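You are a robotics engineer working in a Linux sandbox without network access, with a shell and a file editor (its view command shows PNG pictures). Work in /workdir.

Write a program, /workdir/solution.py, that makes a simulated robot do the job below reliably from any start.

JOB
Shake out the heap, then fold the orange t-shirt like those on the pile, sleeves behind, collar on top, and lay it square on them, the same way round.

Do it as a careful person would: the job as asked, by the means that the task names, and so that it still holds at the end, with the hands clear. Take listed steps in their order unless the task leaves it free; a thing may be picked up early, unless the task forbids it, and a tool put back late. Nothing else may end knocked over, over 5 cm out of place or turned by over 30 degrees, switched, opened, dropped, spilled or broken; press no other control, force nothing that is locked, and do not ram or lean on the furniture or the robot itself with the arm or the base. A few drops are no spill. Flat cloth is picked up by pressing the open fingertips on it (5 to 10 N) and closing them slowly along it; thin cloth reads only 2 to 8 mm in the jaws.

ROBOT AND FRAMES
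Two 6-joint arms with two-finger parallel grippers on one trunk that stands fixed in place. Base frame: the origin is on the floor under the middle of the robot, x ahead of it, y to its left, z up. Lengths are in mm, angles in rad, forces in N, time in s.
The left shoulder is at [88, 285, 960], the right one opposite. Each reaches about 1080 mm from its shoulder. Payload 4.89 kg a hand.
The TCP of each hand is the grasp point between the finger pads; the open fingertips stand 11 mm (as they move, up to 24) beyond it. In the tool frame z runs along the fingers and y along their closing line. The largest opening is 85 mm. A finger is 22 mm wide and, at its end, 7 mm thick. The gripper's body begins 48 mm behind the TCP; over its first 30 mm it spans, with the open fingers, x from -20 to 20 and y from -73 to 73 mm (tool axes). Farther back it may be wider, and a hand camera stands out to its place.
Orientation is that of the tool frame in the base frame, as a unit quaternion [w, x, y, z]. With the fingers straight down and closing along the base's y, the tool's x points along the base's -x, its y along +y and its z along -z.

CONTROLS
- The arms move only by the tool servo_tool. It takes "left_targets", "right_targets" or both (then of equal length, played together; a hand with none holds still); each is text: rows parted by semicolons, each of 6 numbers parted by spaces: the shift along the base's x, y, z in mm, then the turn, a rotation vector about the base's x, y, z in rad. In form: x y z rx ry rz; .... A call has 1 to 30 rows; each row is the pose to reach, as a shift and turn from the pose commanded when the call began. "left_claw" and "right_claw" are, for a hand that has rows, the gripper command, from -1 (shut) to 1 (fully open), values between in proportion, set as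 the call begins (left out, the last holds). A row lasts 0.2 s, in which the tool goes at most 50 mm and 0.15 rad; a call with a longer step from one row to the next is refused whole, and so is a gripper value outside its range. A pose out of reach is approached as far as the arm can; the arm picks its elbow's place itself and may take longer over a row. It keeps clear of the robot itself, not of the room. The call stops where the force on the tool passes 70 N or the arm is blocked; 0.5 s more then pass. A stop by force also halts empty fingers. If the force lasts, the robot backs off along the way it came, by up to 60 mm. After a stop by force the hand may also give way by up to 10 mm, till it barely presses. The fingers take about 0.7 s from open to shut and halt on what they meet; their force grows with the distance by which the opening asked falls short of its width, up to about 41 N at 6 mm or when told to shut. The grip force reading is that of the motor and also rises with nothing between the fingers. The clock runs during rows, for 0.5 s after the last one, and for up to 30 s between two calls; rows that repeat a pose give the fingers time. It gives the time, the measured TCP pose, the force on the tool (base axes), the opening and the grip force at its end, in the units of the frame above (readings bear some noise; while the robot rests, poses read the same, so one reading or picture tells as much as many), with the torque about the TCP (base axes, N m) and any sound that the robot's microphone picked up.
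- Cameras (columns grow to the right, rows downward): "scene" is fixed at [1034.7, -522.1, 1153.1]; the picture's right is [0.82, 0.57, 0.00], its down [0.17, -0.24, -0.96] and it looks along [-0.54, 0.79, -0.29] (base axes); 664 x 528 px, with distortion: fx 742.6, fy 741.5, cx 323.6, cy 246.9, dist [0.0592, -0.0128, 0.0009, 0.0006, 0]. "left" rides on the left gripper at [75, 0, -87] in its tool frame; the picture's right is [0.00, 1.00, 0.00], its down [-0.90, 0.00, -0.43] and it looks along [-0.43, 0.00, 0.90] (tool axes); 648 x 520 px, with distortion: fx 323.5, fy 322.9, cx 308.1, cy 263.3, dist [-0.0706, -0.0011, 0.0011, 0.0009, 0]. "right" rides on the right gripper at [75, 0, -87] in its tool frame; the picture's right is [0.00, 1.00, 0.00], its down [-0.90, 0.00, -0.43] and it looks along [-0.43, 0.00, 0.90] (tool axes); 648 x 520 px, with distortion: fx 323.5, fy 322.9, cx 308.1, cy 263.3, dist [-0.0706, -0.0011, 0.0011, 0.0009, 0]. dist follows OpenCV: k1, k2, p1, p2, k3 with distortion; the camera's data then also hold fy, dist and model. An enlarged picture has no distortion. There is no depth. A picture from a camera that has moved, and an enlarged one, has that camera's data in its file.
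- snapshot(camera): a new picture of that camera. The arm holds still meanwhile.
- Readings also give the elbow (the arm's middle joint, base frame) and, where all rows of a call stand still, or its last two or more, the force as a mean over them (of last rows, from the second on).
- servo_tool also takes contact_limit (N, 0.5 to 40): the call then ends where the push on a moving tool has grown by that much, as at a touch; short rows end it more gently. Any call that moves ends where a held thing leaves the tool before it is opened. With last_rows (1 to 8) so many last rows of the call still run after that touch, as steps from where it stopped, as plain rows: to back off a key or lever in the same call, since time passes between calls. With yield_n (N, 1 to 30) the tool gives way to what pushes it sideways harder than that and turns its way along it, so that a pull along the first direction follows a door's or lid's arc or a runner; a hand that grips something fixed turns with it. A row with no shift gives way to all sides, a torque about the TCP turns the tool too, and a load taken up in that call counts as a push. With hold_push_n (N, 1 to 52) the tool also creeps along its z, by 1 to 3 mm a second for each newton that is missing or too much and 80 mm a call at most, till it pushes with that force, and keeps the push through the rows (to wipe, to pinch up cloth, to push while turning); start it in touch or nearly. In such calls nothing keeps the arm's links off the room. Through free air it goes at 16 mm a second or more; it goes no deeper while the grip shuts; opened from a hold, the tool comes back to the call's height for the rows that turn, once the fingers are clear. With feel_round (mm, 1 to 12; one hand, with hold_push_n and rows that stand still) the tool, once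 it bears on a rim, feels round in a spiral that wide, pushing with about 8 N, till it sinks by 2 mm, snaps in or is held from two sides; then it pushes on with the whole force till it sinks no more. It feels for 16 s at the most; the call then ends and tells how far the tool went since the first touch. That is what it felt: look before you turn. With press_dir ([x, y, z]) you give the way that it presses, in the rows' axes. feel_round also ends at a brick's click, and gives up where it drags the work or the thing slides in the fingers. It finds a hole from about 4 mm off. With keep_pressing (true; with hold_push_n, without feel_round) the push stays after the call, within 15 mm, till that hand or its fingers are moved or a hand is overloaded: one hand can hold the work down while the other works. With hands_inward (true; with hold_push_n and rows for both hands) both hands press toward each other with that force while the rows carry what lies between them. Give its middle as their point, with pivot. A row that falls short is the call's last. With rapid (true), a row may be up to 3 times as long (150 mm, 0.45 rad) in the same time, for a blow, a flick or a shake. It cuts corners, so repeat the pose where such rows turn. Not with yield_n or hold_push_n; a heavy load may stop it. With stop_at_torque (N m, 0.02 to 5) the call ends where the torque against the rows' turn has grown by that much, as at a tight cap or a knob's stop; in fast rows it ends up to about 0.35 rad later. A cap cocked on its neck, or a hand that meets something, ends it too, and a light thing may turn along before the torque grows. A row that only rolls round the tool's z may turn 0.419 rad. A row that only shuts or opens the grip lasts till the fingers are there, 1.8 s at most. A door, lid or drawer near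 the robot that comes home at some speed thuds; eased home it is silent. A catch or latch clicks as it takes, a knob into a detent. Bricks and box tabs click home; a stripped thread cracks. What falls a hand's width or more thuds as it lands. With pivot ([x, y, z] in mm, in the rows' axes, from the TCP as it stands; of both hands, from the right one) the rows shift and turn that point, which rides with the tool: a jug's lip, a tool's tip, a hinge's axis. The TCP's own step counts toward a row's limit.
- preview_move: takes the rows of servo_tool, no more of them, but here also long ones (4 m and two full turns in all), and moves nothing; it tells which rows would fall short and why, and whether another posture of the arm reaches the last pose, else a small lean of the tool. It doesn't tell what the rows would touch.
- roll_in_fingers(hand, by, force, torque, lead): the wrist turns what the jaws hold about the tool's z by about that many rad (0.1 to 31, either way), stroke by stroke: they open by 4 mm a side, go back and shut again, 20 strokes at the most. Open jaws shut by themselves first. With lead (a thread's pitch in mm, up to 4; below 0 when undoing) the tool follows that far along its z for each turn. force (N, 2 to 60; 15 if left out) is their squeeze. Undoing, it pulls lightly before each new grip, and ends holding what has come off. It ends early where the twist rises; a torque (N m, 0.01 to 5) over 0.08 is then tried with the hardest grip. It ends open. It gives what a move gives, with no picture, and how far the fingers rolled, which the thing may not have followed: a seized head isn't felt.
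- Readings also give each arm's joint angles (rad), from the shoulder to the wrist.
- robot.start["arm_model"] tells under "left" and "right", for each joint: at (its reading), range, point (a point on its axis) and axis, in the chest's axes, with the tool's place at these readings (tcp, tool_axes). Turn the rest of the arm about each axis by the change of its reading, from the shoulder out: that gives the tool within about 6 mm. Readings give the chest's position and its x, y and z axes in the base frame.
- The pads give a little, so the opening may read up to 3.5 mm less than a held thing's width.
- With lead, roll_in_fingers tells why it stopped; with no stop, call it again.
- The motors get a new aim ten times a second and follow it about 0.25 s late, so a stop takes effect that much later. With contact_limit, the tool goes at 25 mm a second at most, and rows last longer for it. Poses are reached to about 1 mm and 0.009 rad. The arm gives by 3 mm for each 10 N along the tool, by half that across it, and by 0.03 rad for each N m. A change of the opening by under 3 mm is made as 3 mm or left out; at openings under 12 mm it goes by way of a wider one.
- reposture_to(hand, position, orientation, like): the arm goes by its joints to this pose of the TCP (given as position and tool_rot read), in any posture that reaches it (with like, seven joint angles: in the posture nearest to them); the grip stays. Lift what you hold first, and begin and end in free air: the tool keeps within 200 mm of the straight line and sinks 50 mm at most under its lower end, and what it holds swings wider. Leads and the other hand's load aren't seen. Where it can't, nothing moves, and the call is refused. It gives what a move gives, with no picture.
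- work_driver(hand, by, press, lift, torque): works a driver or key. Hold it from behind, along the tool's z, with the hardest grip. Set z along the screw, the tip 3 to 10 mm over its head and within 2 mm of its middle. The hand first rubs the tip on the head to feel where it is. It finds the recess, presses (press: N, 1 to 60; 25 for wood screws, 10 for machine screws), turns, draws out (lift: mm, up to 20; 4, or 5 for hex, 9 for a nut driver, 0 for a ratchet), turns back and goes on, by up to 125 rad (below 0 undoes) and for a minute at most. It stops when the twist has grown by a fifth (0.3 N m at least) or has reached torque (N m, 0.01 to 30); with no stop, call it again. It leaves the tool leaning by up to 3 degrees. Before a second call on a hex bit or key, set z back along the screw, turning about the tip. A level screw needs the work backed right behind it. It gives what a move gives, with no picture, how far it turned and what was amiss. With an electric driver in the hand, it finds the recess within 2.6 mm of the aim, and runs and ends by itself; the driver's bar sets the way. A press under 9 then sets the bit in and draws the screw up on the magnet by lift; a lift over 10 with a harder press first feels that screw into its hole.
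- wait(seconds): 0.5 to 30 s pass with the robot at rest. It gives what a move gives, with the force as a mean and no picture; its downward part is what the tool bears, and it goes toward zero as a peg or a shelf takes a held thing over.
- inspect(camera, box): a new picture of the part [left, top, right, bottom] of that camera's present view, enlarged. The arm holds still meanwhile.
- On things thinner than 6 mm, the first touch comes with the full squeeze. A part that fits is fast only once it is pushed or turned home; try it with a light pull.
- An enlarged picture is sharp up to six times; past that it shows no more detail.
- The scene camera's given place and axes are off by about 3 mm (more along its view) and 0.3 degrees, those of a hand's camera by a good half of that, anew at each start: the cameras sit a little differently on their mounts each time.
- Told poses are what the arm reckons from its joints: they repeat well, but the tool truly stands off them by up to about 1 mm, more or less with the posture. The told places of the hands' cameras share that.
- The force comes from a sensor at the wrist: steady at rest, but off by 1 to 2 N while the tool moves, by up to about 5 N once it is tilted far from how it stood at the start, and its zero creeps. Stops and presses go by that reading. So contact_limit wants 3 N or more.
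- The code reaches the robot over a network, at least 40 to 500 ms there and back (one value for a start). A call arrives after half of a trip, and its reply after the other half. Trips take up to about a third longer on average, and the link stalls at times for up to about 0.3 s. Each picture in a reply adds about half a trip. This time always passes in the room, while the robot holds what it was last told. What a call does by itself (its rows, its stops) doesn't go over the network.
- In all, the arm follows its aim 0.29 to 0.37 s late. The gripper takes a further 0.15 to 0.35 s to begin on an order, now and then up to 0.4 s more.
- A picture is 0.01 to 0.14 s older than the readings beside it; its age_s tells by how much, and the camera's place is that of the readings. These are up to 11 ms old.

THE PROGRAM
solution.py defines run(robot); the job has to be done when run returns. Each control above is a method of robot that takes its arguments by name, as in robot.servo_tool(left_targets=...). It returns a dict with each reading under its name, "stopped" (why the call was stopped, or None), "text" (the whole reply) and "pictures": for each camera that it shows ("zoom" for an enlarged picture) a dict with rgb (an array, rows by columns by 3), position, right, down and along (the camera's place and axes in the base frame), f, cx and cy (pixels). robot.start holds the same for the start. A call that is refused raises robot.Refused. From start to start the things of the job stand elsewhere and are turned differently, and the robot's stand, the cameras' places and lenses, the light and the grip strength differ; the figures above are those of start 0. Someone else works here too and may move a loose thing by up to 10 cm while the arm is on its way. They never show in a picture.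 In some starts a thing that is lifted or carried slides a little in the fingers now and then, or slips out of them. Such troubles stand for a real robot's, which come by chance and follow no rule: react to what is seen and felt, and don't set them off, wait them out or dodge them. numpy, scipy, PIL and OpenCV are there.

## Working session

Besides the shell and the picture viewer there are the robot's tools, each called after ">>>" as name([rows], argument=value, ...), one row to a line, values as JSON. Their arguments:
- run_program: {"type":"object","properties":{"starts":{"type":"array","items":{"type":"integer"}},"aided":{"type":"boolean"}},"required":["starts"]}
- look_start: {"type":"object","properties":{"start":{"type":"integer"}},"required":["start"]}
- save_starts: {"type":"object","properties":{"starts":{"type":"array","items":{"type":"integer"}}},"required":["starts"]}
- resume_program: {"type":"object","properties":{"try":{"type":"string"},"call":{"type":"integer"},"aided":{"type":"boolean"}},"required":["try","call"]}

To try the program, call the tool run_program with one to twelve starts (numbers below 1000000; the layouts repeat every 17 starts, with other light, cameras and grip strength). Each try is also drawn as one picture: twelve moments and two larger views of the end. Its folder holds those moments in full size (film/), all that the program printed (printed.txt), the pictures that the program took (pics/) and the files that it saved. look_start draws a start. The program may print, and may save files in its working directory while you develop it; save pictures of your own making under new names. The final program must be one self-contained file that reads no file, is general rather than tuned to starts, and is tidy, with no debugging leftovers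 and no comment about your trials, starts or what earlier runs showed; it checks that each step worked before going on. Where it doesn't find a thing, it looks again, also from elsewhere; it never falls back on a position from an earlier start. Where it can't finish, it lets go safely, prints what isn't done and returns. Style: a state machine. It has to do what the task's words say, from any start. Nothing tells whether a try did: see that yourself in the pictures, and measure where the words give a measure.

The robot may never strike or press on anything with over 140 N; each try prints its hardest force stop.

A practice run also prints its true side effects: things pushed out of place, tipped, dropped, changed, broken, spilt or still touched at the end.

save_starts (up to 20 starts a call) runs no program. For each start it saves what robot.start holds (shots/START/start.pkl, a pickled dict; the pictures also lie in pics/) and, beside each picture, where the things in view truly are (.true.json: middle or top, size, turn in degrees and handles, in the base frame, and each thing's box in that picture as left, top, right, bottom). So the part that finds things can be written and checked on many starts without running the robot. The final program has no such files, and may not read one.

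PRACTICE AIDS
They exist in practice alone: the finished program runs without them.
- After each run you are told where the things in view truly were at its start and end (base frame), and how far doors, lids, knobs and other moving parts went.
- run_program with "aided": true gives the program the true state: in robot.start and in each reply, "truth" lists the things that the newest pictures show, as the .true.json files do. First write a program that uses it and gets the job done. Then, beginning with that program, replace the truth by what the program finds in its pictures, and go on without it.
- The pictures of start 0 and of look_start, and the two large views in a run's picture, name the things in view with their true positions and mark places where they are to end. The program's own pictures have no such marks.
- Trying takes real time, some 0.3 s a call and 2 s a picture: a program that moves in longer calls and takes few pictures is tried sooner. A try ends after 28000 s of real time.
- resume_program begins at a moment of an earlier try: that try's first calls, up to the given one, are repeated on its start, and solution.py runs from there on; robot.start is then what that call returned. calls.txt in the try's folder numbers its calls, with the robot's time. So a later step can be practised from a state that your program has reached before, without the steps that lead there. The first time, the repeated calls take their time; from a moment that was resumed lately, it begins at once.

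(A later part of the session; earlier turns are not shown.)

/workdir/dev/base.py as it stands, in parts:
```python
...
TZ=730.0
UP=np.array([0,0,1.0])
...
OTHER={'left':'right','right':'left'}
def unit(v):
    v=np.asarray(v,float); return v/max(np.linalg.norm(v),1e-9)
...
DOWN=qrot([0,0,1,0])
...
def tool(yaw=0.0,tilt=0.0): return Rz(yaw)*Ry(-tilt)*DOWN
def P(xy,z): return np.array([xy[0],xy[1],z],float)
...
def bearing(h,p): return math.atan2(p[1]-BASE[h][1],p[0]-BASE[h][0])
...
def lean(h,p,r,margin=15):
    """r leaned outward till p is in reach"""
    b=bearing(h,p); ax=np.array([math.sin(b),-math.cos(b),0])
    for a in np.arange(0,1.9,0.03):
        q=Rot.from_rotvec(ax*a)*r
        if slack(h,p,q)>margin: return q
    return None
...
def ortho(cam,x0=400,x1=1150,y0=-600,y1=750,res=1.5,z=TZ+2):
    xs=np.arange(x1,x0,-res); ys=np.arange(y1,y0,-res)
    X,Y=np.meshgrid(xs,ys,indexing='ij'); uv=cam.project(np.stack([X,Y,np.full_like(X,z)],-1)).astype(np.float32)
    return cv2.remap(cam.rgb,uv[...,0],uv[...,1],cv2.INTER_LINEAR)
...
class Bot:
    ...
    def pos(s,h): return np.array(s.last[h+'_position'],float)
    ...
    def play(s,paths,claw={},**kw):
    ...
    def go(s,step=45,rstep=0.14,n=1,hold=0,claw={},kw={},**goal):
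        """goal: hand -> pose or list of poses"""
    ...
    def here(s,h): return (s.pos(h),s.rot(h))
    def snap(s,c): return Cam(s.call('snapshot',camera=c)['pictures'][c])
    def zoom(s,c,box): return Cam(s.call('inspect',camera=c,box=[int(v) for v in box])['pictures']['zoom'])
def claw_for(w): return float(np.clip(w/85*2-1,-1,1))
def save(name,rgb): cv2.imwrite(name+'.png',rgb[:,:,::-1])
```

View /workdir/tmp/a.png

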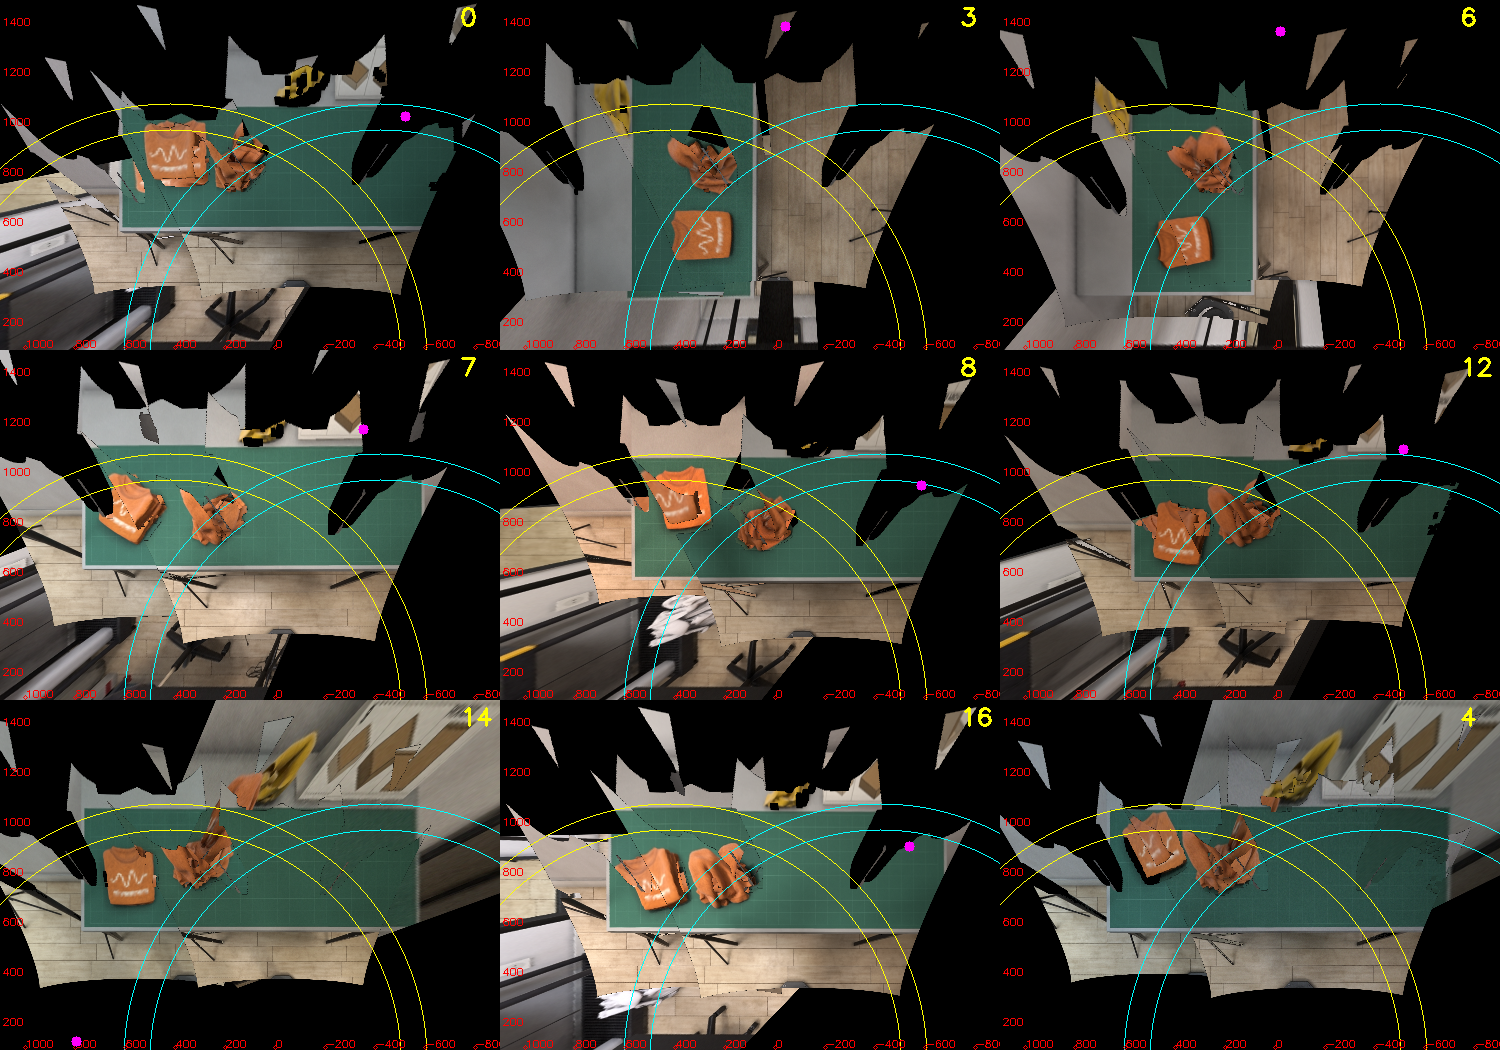

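>>> run_program(starts=[0,5,2,8], aided=true)

```text
start 0: the program ran to its end; ended at 20 s after 8 calls; force stops 0; side effects: merch tee is still touched; picture: runs/003_start0/film.png
truly, at the start (base frame, mm): orange t-shirt middle [836.0, 146.0, 762.0], its own corners (two of the hem, then the upper outer ends) [[758.0, 130.0, 731.0], [829.0, 148.0, 731.0], [898.0, 55.0, 731.0], [771.0, 214.0, 731.0]], the middle of its top edge [922.0, 134.0, 735.0], 20% lying open; folded orange t-shirt middle [872.0, 374.0, 761.0], turned -88.0 degrees; folded orange t-shirt middle [883.0, 368.0, 740.0], turned -91.0 degrees
truly, at the end (base frame, mm): orange t-shirt middle [788.0, 61.0, 1214.0], its own corners (two of the hem, then the upper outer ends) [[791.0, 125.0, 1135.0], [786.0, -5.0, 993.0], [784.0, 91.0, 1022.0], [777.0, 75.0, 1395.0]], the middle of its top edge [844.0, 95.0, 1235.0], 13% lying open
wall 1798191821.0625787
1 servo real 5/5 t 3.0  L [774, 210, 766] F[0.3, 0.2, 0.3] w50.4
2 servo real 10/14 t 4.6  L [774, 211, 758] F[0.5, 0.1, 3.9] w50.4
3 servo real 55/70 t 11.4  L [774, 210, 759] F[0.0, -1.2, 7.2] w7.2
   truth {'centre': [833, 153, 757], 'top_z': 824, 'own_corners': [[757, 129, 732], [829, 148, 731], [898, 55, 731], [771, 212, 732]], 'lies_open': 0.2, 'neck': [922, 135, 736]}
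5 servo real 34/107 t 17.0  L [760, 80, 1417] F[2.7, -1.5, -1.5] w7.2 R [421, -420, 1080] F[-0.4, -1.1, -0.4] w85.2
   truth {'centre': [790, 56, 1217], 'top_z': 1425, 'own_corners': [[795, 115, 1136], [793, -22, 999], [786, 79, 1025], [776, 75, 1396]], 'lies_open': 0.14, 'neck': [843, 96, 1238]}
7 servo real 14/123 t 19.8  L [759, 80, 1417] F[2.5, -1.7, -1.3] w7.2
   truth {'centre': [788, 61, 1214], 'top_z': 1424, 'own_corners': [[790, 125, 1135], [784, -7, 993], [783, 91, 1022], [777, 75, 1395]], 'lies_open': 0.13, 'neck': [849, 92, 1235]}
wall 1798191945.4194236

start 5: the program ran to its end; ended at 21 s after 8 calls; force stops 0; side effects: merch tee is still touched; picture: runs/003_start5/film.png
truly, at the start (base frame, mm): orange t-shirt middle [792.0, 167.0, 762.0], its own corners (two of the hem, then the upper outer ends) [[713.0, 172.0, 731.0], [786.0, 171.0, 731.0], [829.0, 63.0, 731.0], [747.0, 250.0, 731.0]], the middle of its top edge [873.0, 134.0, 735.0], 21% lying open; folded orange t-shirt middle [861.0, 427.0, 761.0], turned -86.0 degrees; folded orange t-shirt middle [875.0, 422.0, 740.0], turned -88.0 degrees
truly, at the end (base frame, mm): orange t-shirt middle [791.0, 64.0, 1215.0], its own corners (two of the hem, then the upper outer ends) [[757.0, 99.0, 1128.0], [782.0, 22.0, 993.0], [807.0, 114.0, 1029.0], [784.0, 72.0, 1399.0]], the middle of its top edge [848.0, 21.0, 1238.0], 12% lying open
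wall 1798191818.8855782
1 servo real 5/5 t 2.6  L [749, 246, 766] F[-0.1, -0.3, 0.4] w50.3
2 servo real 10/14 t 4.3  L [750, 246, 758] F[0.0, 0.1, 2.6] w50.3
3 servo real 54/69 t 11.2  L [750, 245, 760] F[0.5, -1.1, 6.3] w6.8
   truth {'centre': [790, 179, 757], 'top_z': 825, 'own_corners': [[712, 173, 732], [785, 172, 731], [828, 65, 731], [755, 247, 731]], 'lies_open': 0.2, 'neck': [872, 141, 736]}
5 servo real 31/104 t 17.2  L [760, 81, 1416] F[0.8, 2.0, 0.6] w6.5 R [420, -420, 1080] F[1.6, 1.2, 1.1] w85.3
   truth {'centre': [793, 60, 1218], 'top_z': 1422, 'own_corners': [[772, 114, 1133], [787, 5, 997], [809, 105, 1031], [784, 72, 1399]], 'lies_open': 0.13, 'neck': [859, 21, 1245]}
7 servo real 15/121 t 20.1  L [759, 81, 1417] F[0.9, 2.0, 1.0] w6.5
   truth {'centre': [790, 64, 1215], 'top_z': 1422, 'own_corners': [[756, 96, 1128], [781, 22, 992], [802, 112, 1029], [784, 72, 1400]], 'lies_open': 0.12, 'neck': [850, 22, 1239]}
wall 1798191942.3606174

start 2: the program ran to its end; ended at 19 s after 8 calls; force stops 0; side effects: merch tee is still touched; picture: runs/003_start2/film.png
truly, at the start (base frame, mm): orange t-shirt middle [774.0, 120.0, 762.0], its own corners (two of the hem, then the upper outer ends) [[696.0, 136.0, 731.0], [769.0, 125.0, 731.0], [797.0, 12.0, 731.0], [740.0, 209.0, 731.0]], the middle of its top edge [850.0, 77.0, 735.0], 21% lying open; folded orange t-shirt middle [807.0, 433.0, 761.0], turned -72.0 degrees; folded orange t-shirt middle [821.0, 433.0, 740.0], turned -75.0 degrees
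truly, at the end (base frame, mm): orange t-shirt middle [792.0, 64.0, 1219.0], its own corners (two of the hem, then the upper outer ends) [[762.0, 110.0, 1129.0], [789.0, 15.0, 994.0], [825.0, 108.0, 1035.0], [777.0, 75.0, 1394.0]], the middle of its top edge [807.0, 15.0, 1240.0], 13% lying open
wall 1798191816.1611712
1 servo real 4/4 t 3.0  L [742, 204, 766] F[-0.2, 0.2, 0.8] w50.5
2 servo real 9/13 t 4.8  L [742, 204, 758] F[-0.2, 0.5, 2.8] w50.5
3 servo real 32/45 t 9.2  L [742, 204, 759] F[0.5, -0.2, 6.8] w6.4
   truth {'centre': [773, 134, 757], 'top_z': 824, 'own_corners': [[696, 136, 732], [768, 127, 731], [797, 16, 731], [739, 206, 731]], 'lies_open': 0.2, 'neck': [850, 88, 736]}
5 servo real 41/90 t 15.3  L [759, 81, 1416] F[-0.4, 0.5, -2.0] w6.1 R [420, -420, 1079] F[-0.2, 0.4, 1.1] w85.3
   truth {'centre': [791, 64, 1220], 'top_z': 1425, 'own_corners': [[766, 130, 1133], [786, 14, 995], [818, 108, 1036], [777, 75, 1393]], 'lies_open': 0.13, 'neck': [814, 11, 1242]}
7 servo real 16/111 t 18.5  L [758, 81, 1417] F[-1.0, 1.4, -2.0] w6.1
   truth {'centre': [790, 63, 1219], 'top_z': 1426, 'own_corners': [[757, 111, 1129], [782, 14, 994], [820, 109, 1035], [777, 75, 1394]], 'lies_open': 0.13, 'neck': [806, 14, 1240]}
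wall 1798191929.5182097

start 8: the program ran to its end; ended at 16 s after 8 calls; force stops 0; side effects: merch tee is still touched; picture: runs/003_start8/film.png
truly, at the start (base frame, mm): orange t-shirt middle [796.0, 36.0, 762.0], its own corners (two of the hem, then the upper outer ends) [[717.0, 45.0, 731.0], [790.0, 40.0, 731.0], [827.0, -70.0, 731.0], [755.0, 121.0, 731.0]], the middle of its top edge [874.0, -2.0, 735.0], 20% lying open; folded orange t-shirt middle [889.0, 365.0, 761.0], turned -80.0 degrees; folded orange t-shirt middle [902.0, 366.0, 740.0], turned -83.0 degrees
truly, at the end (base frame, mm): orange t-shirt middle [795.0, 63.0, 1220.0], its own corners (two of the hem, then the upper outer ends) [[758.0, 88.0, 1127.0], [772.0, 0.0, 998.0], [833.0, 107.0, 1038.0], [782.0, 72.0, 1401.0]], the middle of its top edge [823.0, 3.0, 1246.0], 13% lying open
wall 1798191818.6127324
1 servo real 5/5 t 2.7  L [757, 116, 766] F[-0.2, 0.0, 0.5] w50.5
2 servo real 9/13 t 4.2  L [757, 116, 758] F[-0.2, 0.5, 2.8] w50.5
3 servo real 27/40 t 7.7  L [758, 116, 760] F[0.2, -0.8, 8.0] w5.9
   truth {'centre': [794, 49, 757], 'top_z': 824, 'own_corners': [[716, 46, 732], [789, 41, 731], [826, -67, 731], [763, 117, 733]], 'lies_open': 0.2, 'neck': [874, 7, 736]}
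5 servo real 39/81 t 13.2  L [759, 81, 1416] F[-0.1, -1.3, 1.9] w5.9 R [420, -420, 1080] F[0.9, 2.5, 1.3] w85.2
   truth {'centre': [798, 58, 1221], 'top_z': 1425, 'own_corners': [[764, 91, 1127], [784, 1, 999], [843, 92, 1038], [782, 73, 1402]], 'lies_open': 0.13, 'neck': [830, 1, 1249]}
7 servo real 17/101 t 16.3  L [759, 81, 1416] F[-0.1, -1.4, 1.7] w5.3
   truth {'centre': [795, 63, 1220], 'top_z': 1425, 'own_corners': [[758, 88, 1127], [773, 1, 998], [833, 107, 1038], [782, 72, 1401]], 'lies_open': 0.12, 'neck': [823, 3, 1246]}
wall 1798191920.9189775
```

```bash
cd /workdir; tail -4 tmp/load.txt; cat > tmp/show.py <<'E'
import sys,cv2,numpy as np,glob
# usage: show.py cols width files...
cols=int(sys.argv[1]); W=int(sys.argv[2]); ims=[]
for f in sys.argv[3:]:
    rot=f.startswith('r:'); f=f[2:] if rot else f
    for g in sorted(glob.glob(f)):
        a=cv2.imread(g)
        if rot: a=a[::-1,::-1].copy()
        a=cv2.resize(a,(W,int(W*a.shape[0]/a.shape[1])),interpolation=cv2.INTER_AREA)
        cv2.putText(a,g.replace('runs/','').replace('pics/','').replace('.png','').replace('start','s'),(3,14),0,0.45,(0,255,255),1); ims.append(a)
H=max(a.shape[0] for a in ims); ims=[np.pad(a,((0,H-a.shape[0]),(0,0),(0,0))) for a in ims]
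while len(ims)%cols: ims.append(np.zeros_like(ims[0]))
cv2.imwrite('tmp/a.png',np.vstack([np.hstack(ims[i:i+cols]) for i in range(0,len(ims),cols)]))
E
ls runs/003_start0/pics; python3 tmp/show.py 3 560 'r:runs/003_start[08]/pics/0[01][1-9]_*.png' 'r:runs/003_start[08]/pics/010_*.png'
```

```text
1798191968
0.25 0.11 0.03 2/126 1256
1798191973
0.23 0.11 0.03 2/126 1259
000_left.json
000_left.png
000_right.json
000_right.png
000_scene.json
000_scene.png
005_left.json
005_left.png
008_right.json
008_right.png
010_right.json
010_right.png
```

View /workdir/tmp/a.png

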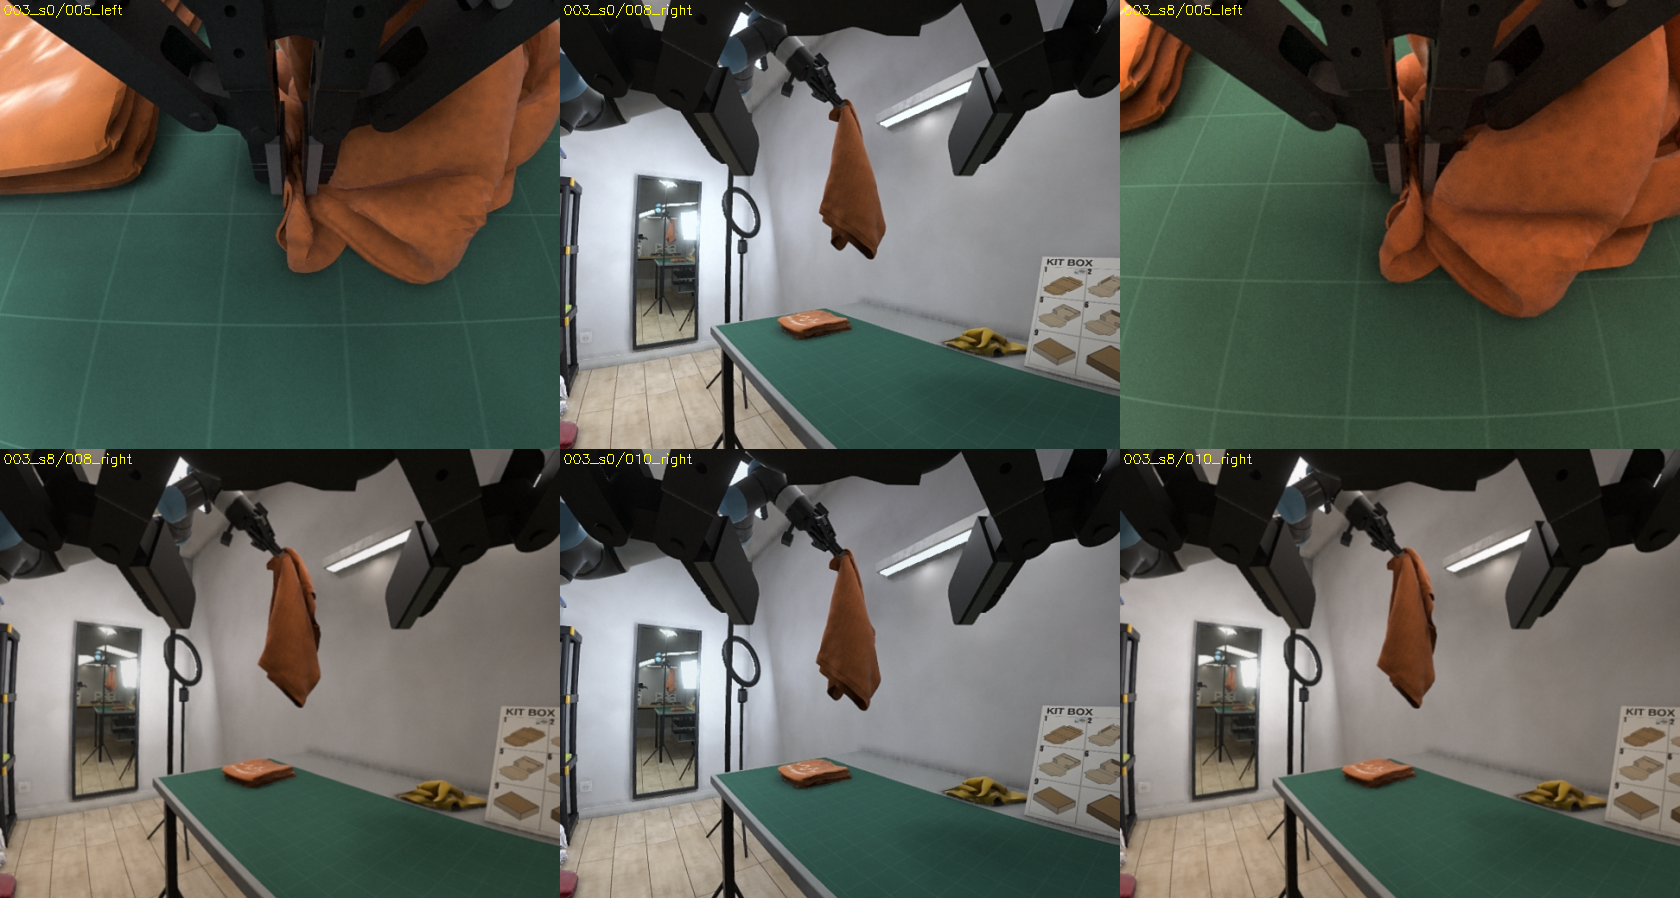

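```bash
cd /workdir; cat > dev/exp.py <<'E'
START=int(os.getcwd().split('start')[-1].split('_')[0]) if 'start' in os.getcwd() else 0
def ext(w): return 24-57+math.sqrt(57**2-(max(w,0)/2-6)**2)
def pinch(b,goals,w=40,push=7,mode='push',high=110):
    """goals: hand->(xy,rot)"""
    ax={h:r.apply([0,0,1]) for h,(xy,r) in goals.items()}
    at=lambda h,d:(P(goals[h][0],TZ)-ax[h]*d,goals[h][1])
    b.go(**{h:[at(h,high),at(h,ext(w)+10)] for h in goals},claw={h:claw_for(w) for h in goals})
    if mode=='push':
        b.go(**{h:b.here(h) for h in goals},n=4,kw=dict(hold_push_n=push))
        b.go(**{h:b.here(h) for h in goals},n=2,claw={h:-1 for h in goals},kw=dict(hold_push_n=push))
    else:
        b.go(**{h:at(h,ext(w)+mode) for h in goals},n=2)
        b.go(**{h:at(h,ext(0)+mode) for h in goals},n=5,claw={h:-1 for h in goals})
def shake(b,hs,amp=120,n=2,d=(0,0,-1)):
    paths={}
    for h in hs:
        p,r=b.here(h); q=p+amp*np.array(d,float); paths[h]=[(q,r),(q,r),(p,r),(p,r)]*n
    b.play(paths,rapid=True)
def release(b,hs,w=40,up=60):
    b.go(**{h:b.here(h) for h in hs},claw={h:claw_for(w) for h in hs},n=2)
    b.go(**{h:(b.pos(h)+UP*up,b.rot(h)) for h in hs})
VIEW={'left':([640,0,1190],tool(0,0.0)),'right':([640,-60,1190],tool(0,0.0))}
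PARK={'left':([520,420,1000],tool(0,0)),'right':([520,-420,1000],tool(0,0))}
def look(b,h,name):
    b.go(**{h:VIEW[h],OTHER[h]:PARK[OTHER[h]]},claw={h:1})
    c=b.snap(h); save(name,ortho(c,500,1100,-450,450,1.5)); return c
def corners(b): return np.array(b.truth['own_corners'])
E
cat dev/base.py dev/exp.py > solution.py; cat >> solution.py <<'E'
def run(robot):
    b=Bot(robot)
    mode={0:'push',5:2,2:0,8:-2,12:'push',16:0,11:-4,15:-2}[START]
    t=[t for t in robot.start['truth'] if t['name']=='orange t-shirt'][0]
    c=np.array(t['centre'][:2]); k=np.array(t['own_corners'][3][:2]); g=k+unit(c-k)*5
    if START in (0,12):
        b.go(right=([650,-250,765],DOWN),claw={'right':-1 if START==0 else 1})
        b.go(right=([650,-250,730],DOWN),kw=dict(contact_limit=5))
        b.go(right=b.here('right'),n=3)
        b.go(right=PARK['right'])
    pinch(b,{'left':(g,DOWN)},mode=mode if mode=='push' else mode+3,high=160)
    b.go(left=[(P(g,900),DOWN),([720,100,1250],tool(-0.4,0.3))],right=PARK['right'])
    b.go(left=[([720,-200,1240],tool(-0.6,0.6)),([720,-200,1130],tool(-0.6,0.4)),([720,170,770],tool(-0.3,0))],step=40)
    release(b,['left'])
    c=look(b,'right','o1')
    z=b.zoom('right',[120,0,520,320]); print(z.rgb.shape,z.K)
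    k=corners(b)[:,:2]; cen=np.array(b.truth['centre'][:2])
    if START in (0,5,2,8):
        i,j=(0,1) if k[0,1]>k[1,1] else (1,0)
    else: i,j=3,1
    pts={'left':k[i]+unit(cen-k[i])*12,'right':k[j]+unit(cen-k[j])*12}
    for h in pts:
        r=lean(h,P(pts[h],752),tool(bearing(h,pts[h])))
        pinch(b,{h:(pts[h],r)},mode=mode)
    D=np.linalg.norm(pts['left']-pts['right']) if START not in (0,5,2,8) else 200
    def two(x,z,D,tilt): return dict(left=([x,D/2,z],tool(-0.5,tilt)),right=([x,-D/2,z],tool(0.5,tilt)))
    b.go(**two(720,1170,D,0.45),step=40)
    r=b.go(**two(720,1170,D+120,0.45),kw=dict(contact_limit=4))
    D=b.pos('left')[1]-b.pos('right')[1]-8; print('D',D)
    b.go(**two(720,1170,D,0.45))
    shake(b,['left','right'],100)
    b.snap('scene')
    b.go(**two(930,1020,D,0.8),step=40)
    b.go(**two(620,775,D,0.3),step=30)
    release(b,['left','right'])
    look(b,'right','o2')
    z=b.zoom('right',[120,0,520,320]); save('o3',ortho(z,550,1050,-300,300,0.7))
E
```

```text
(no output)
```

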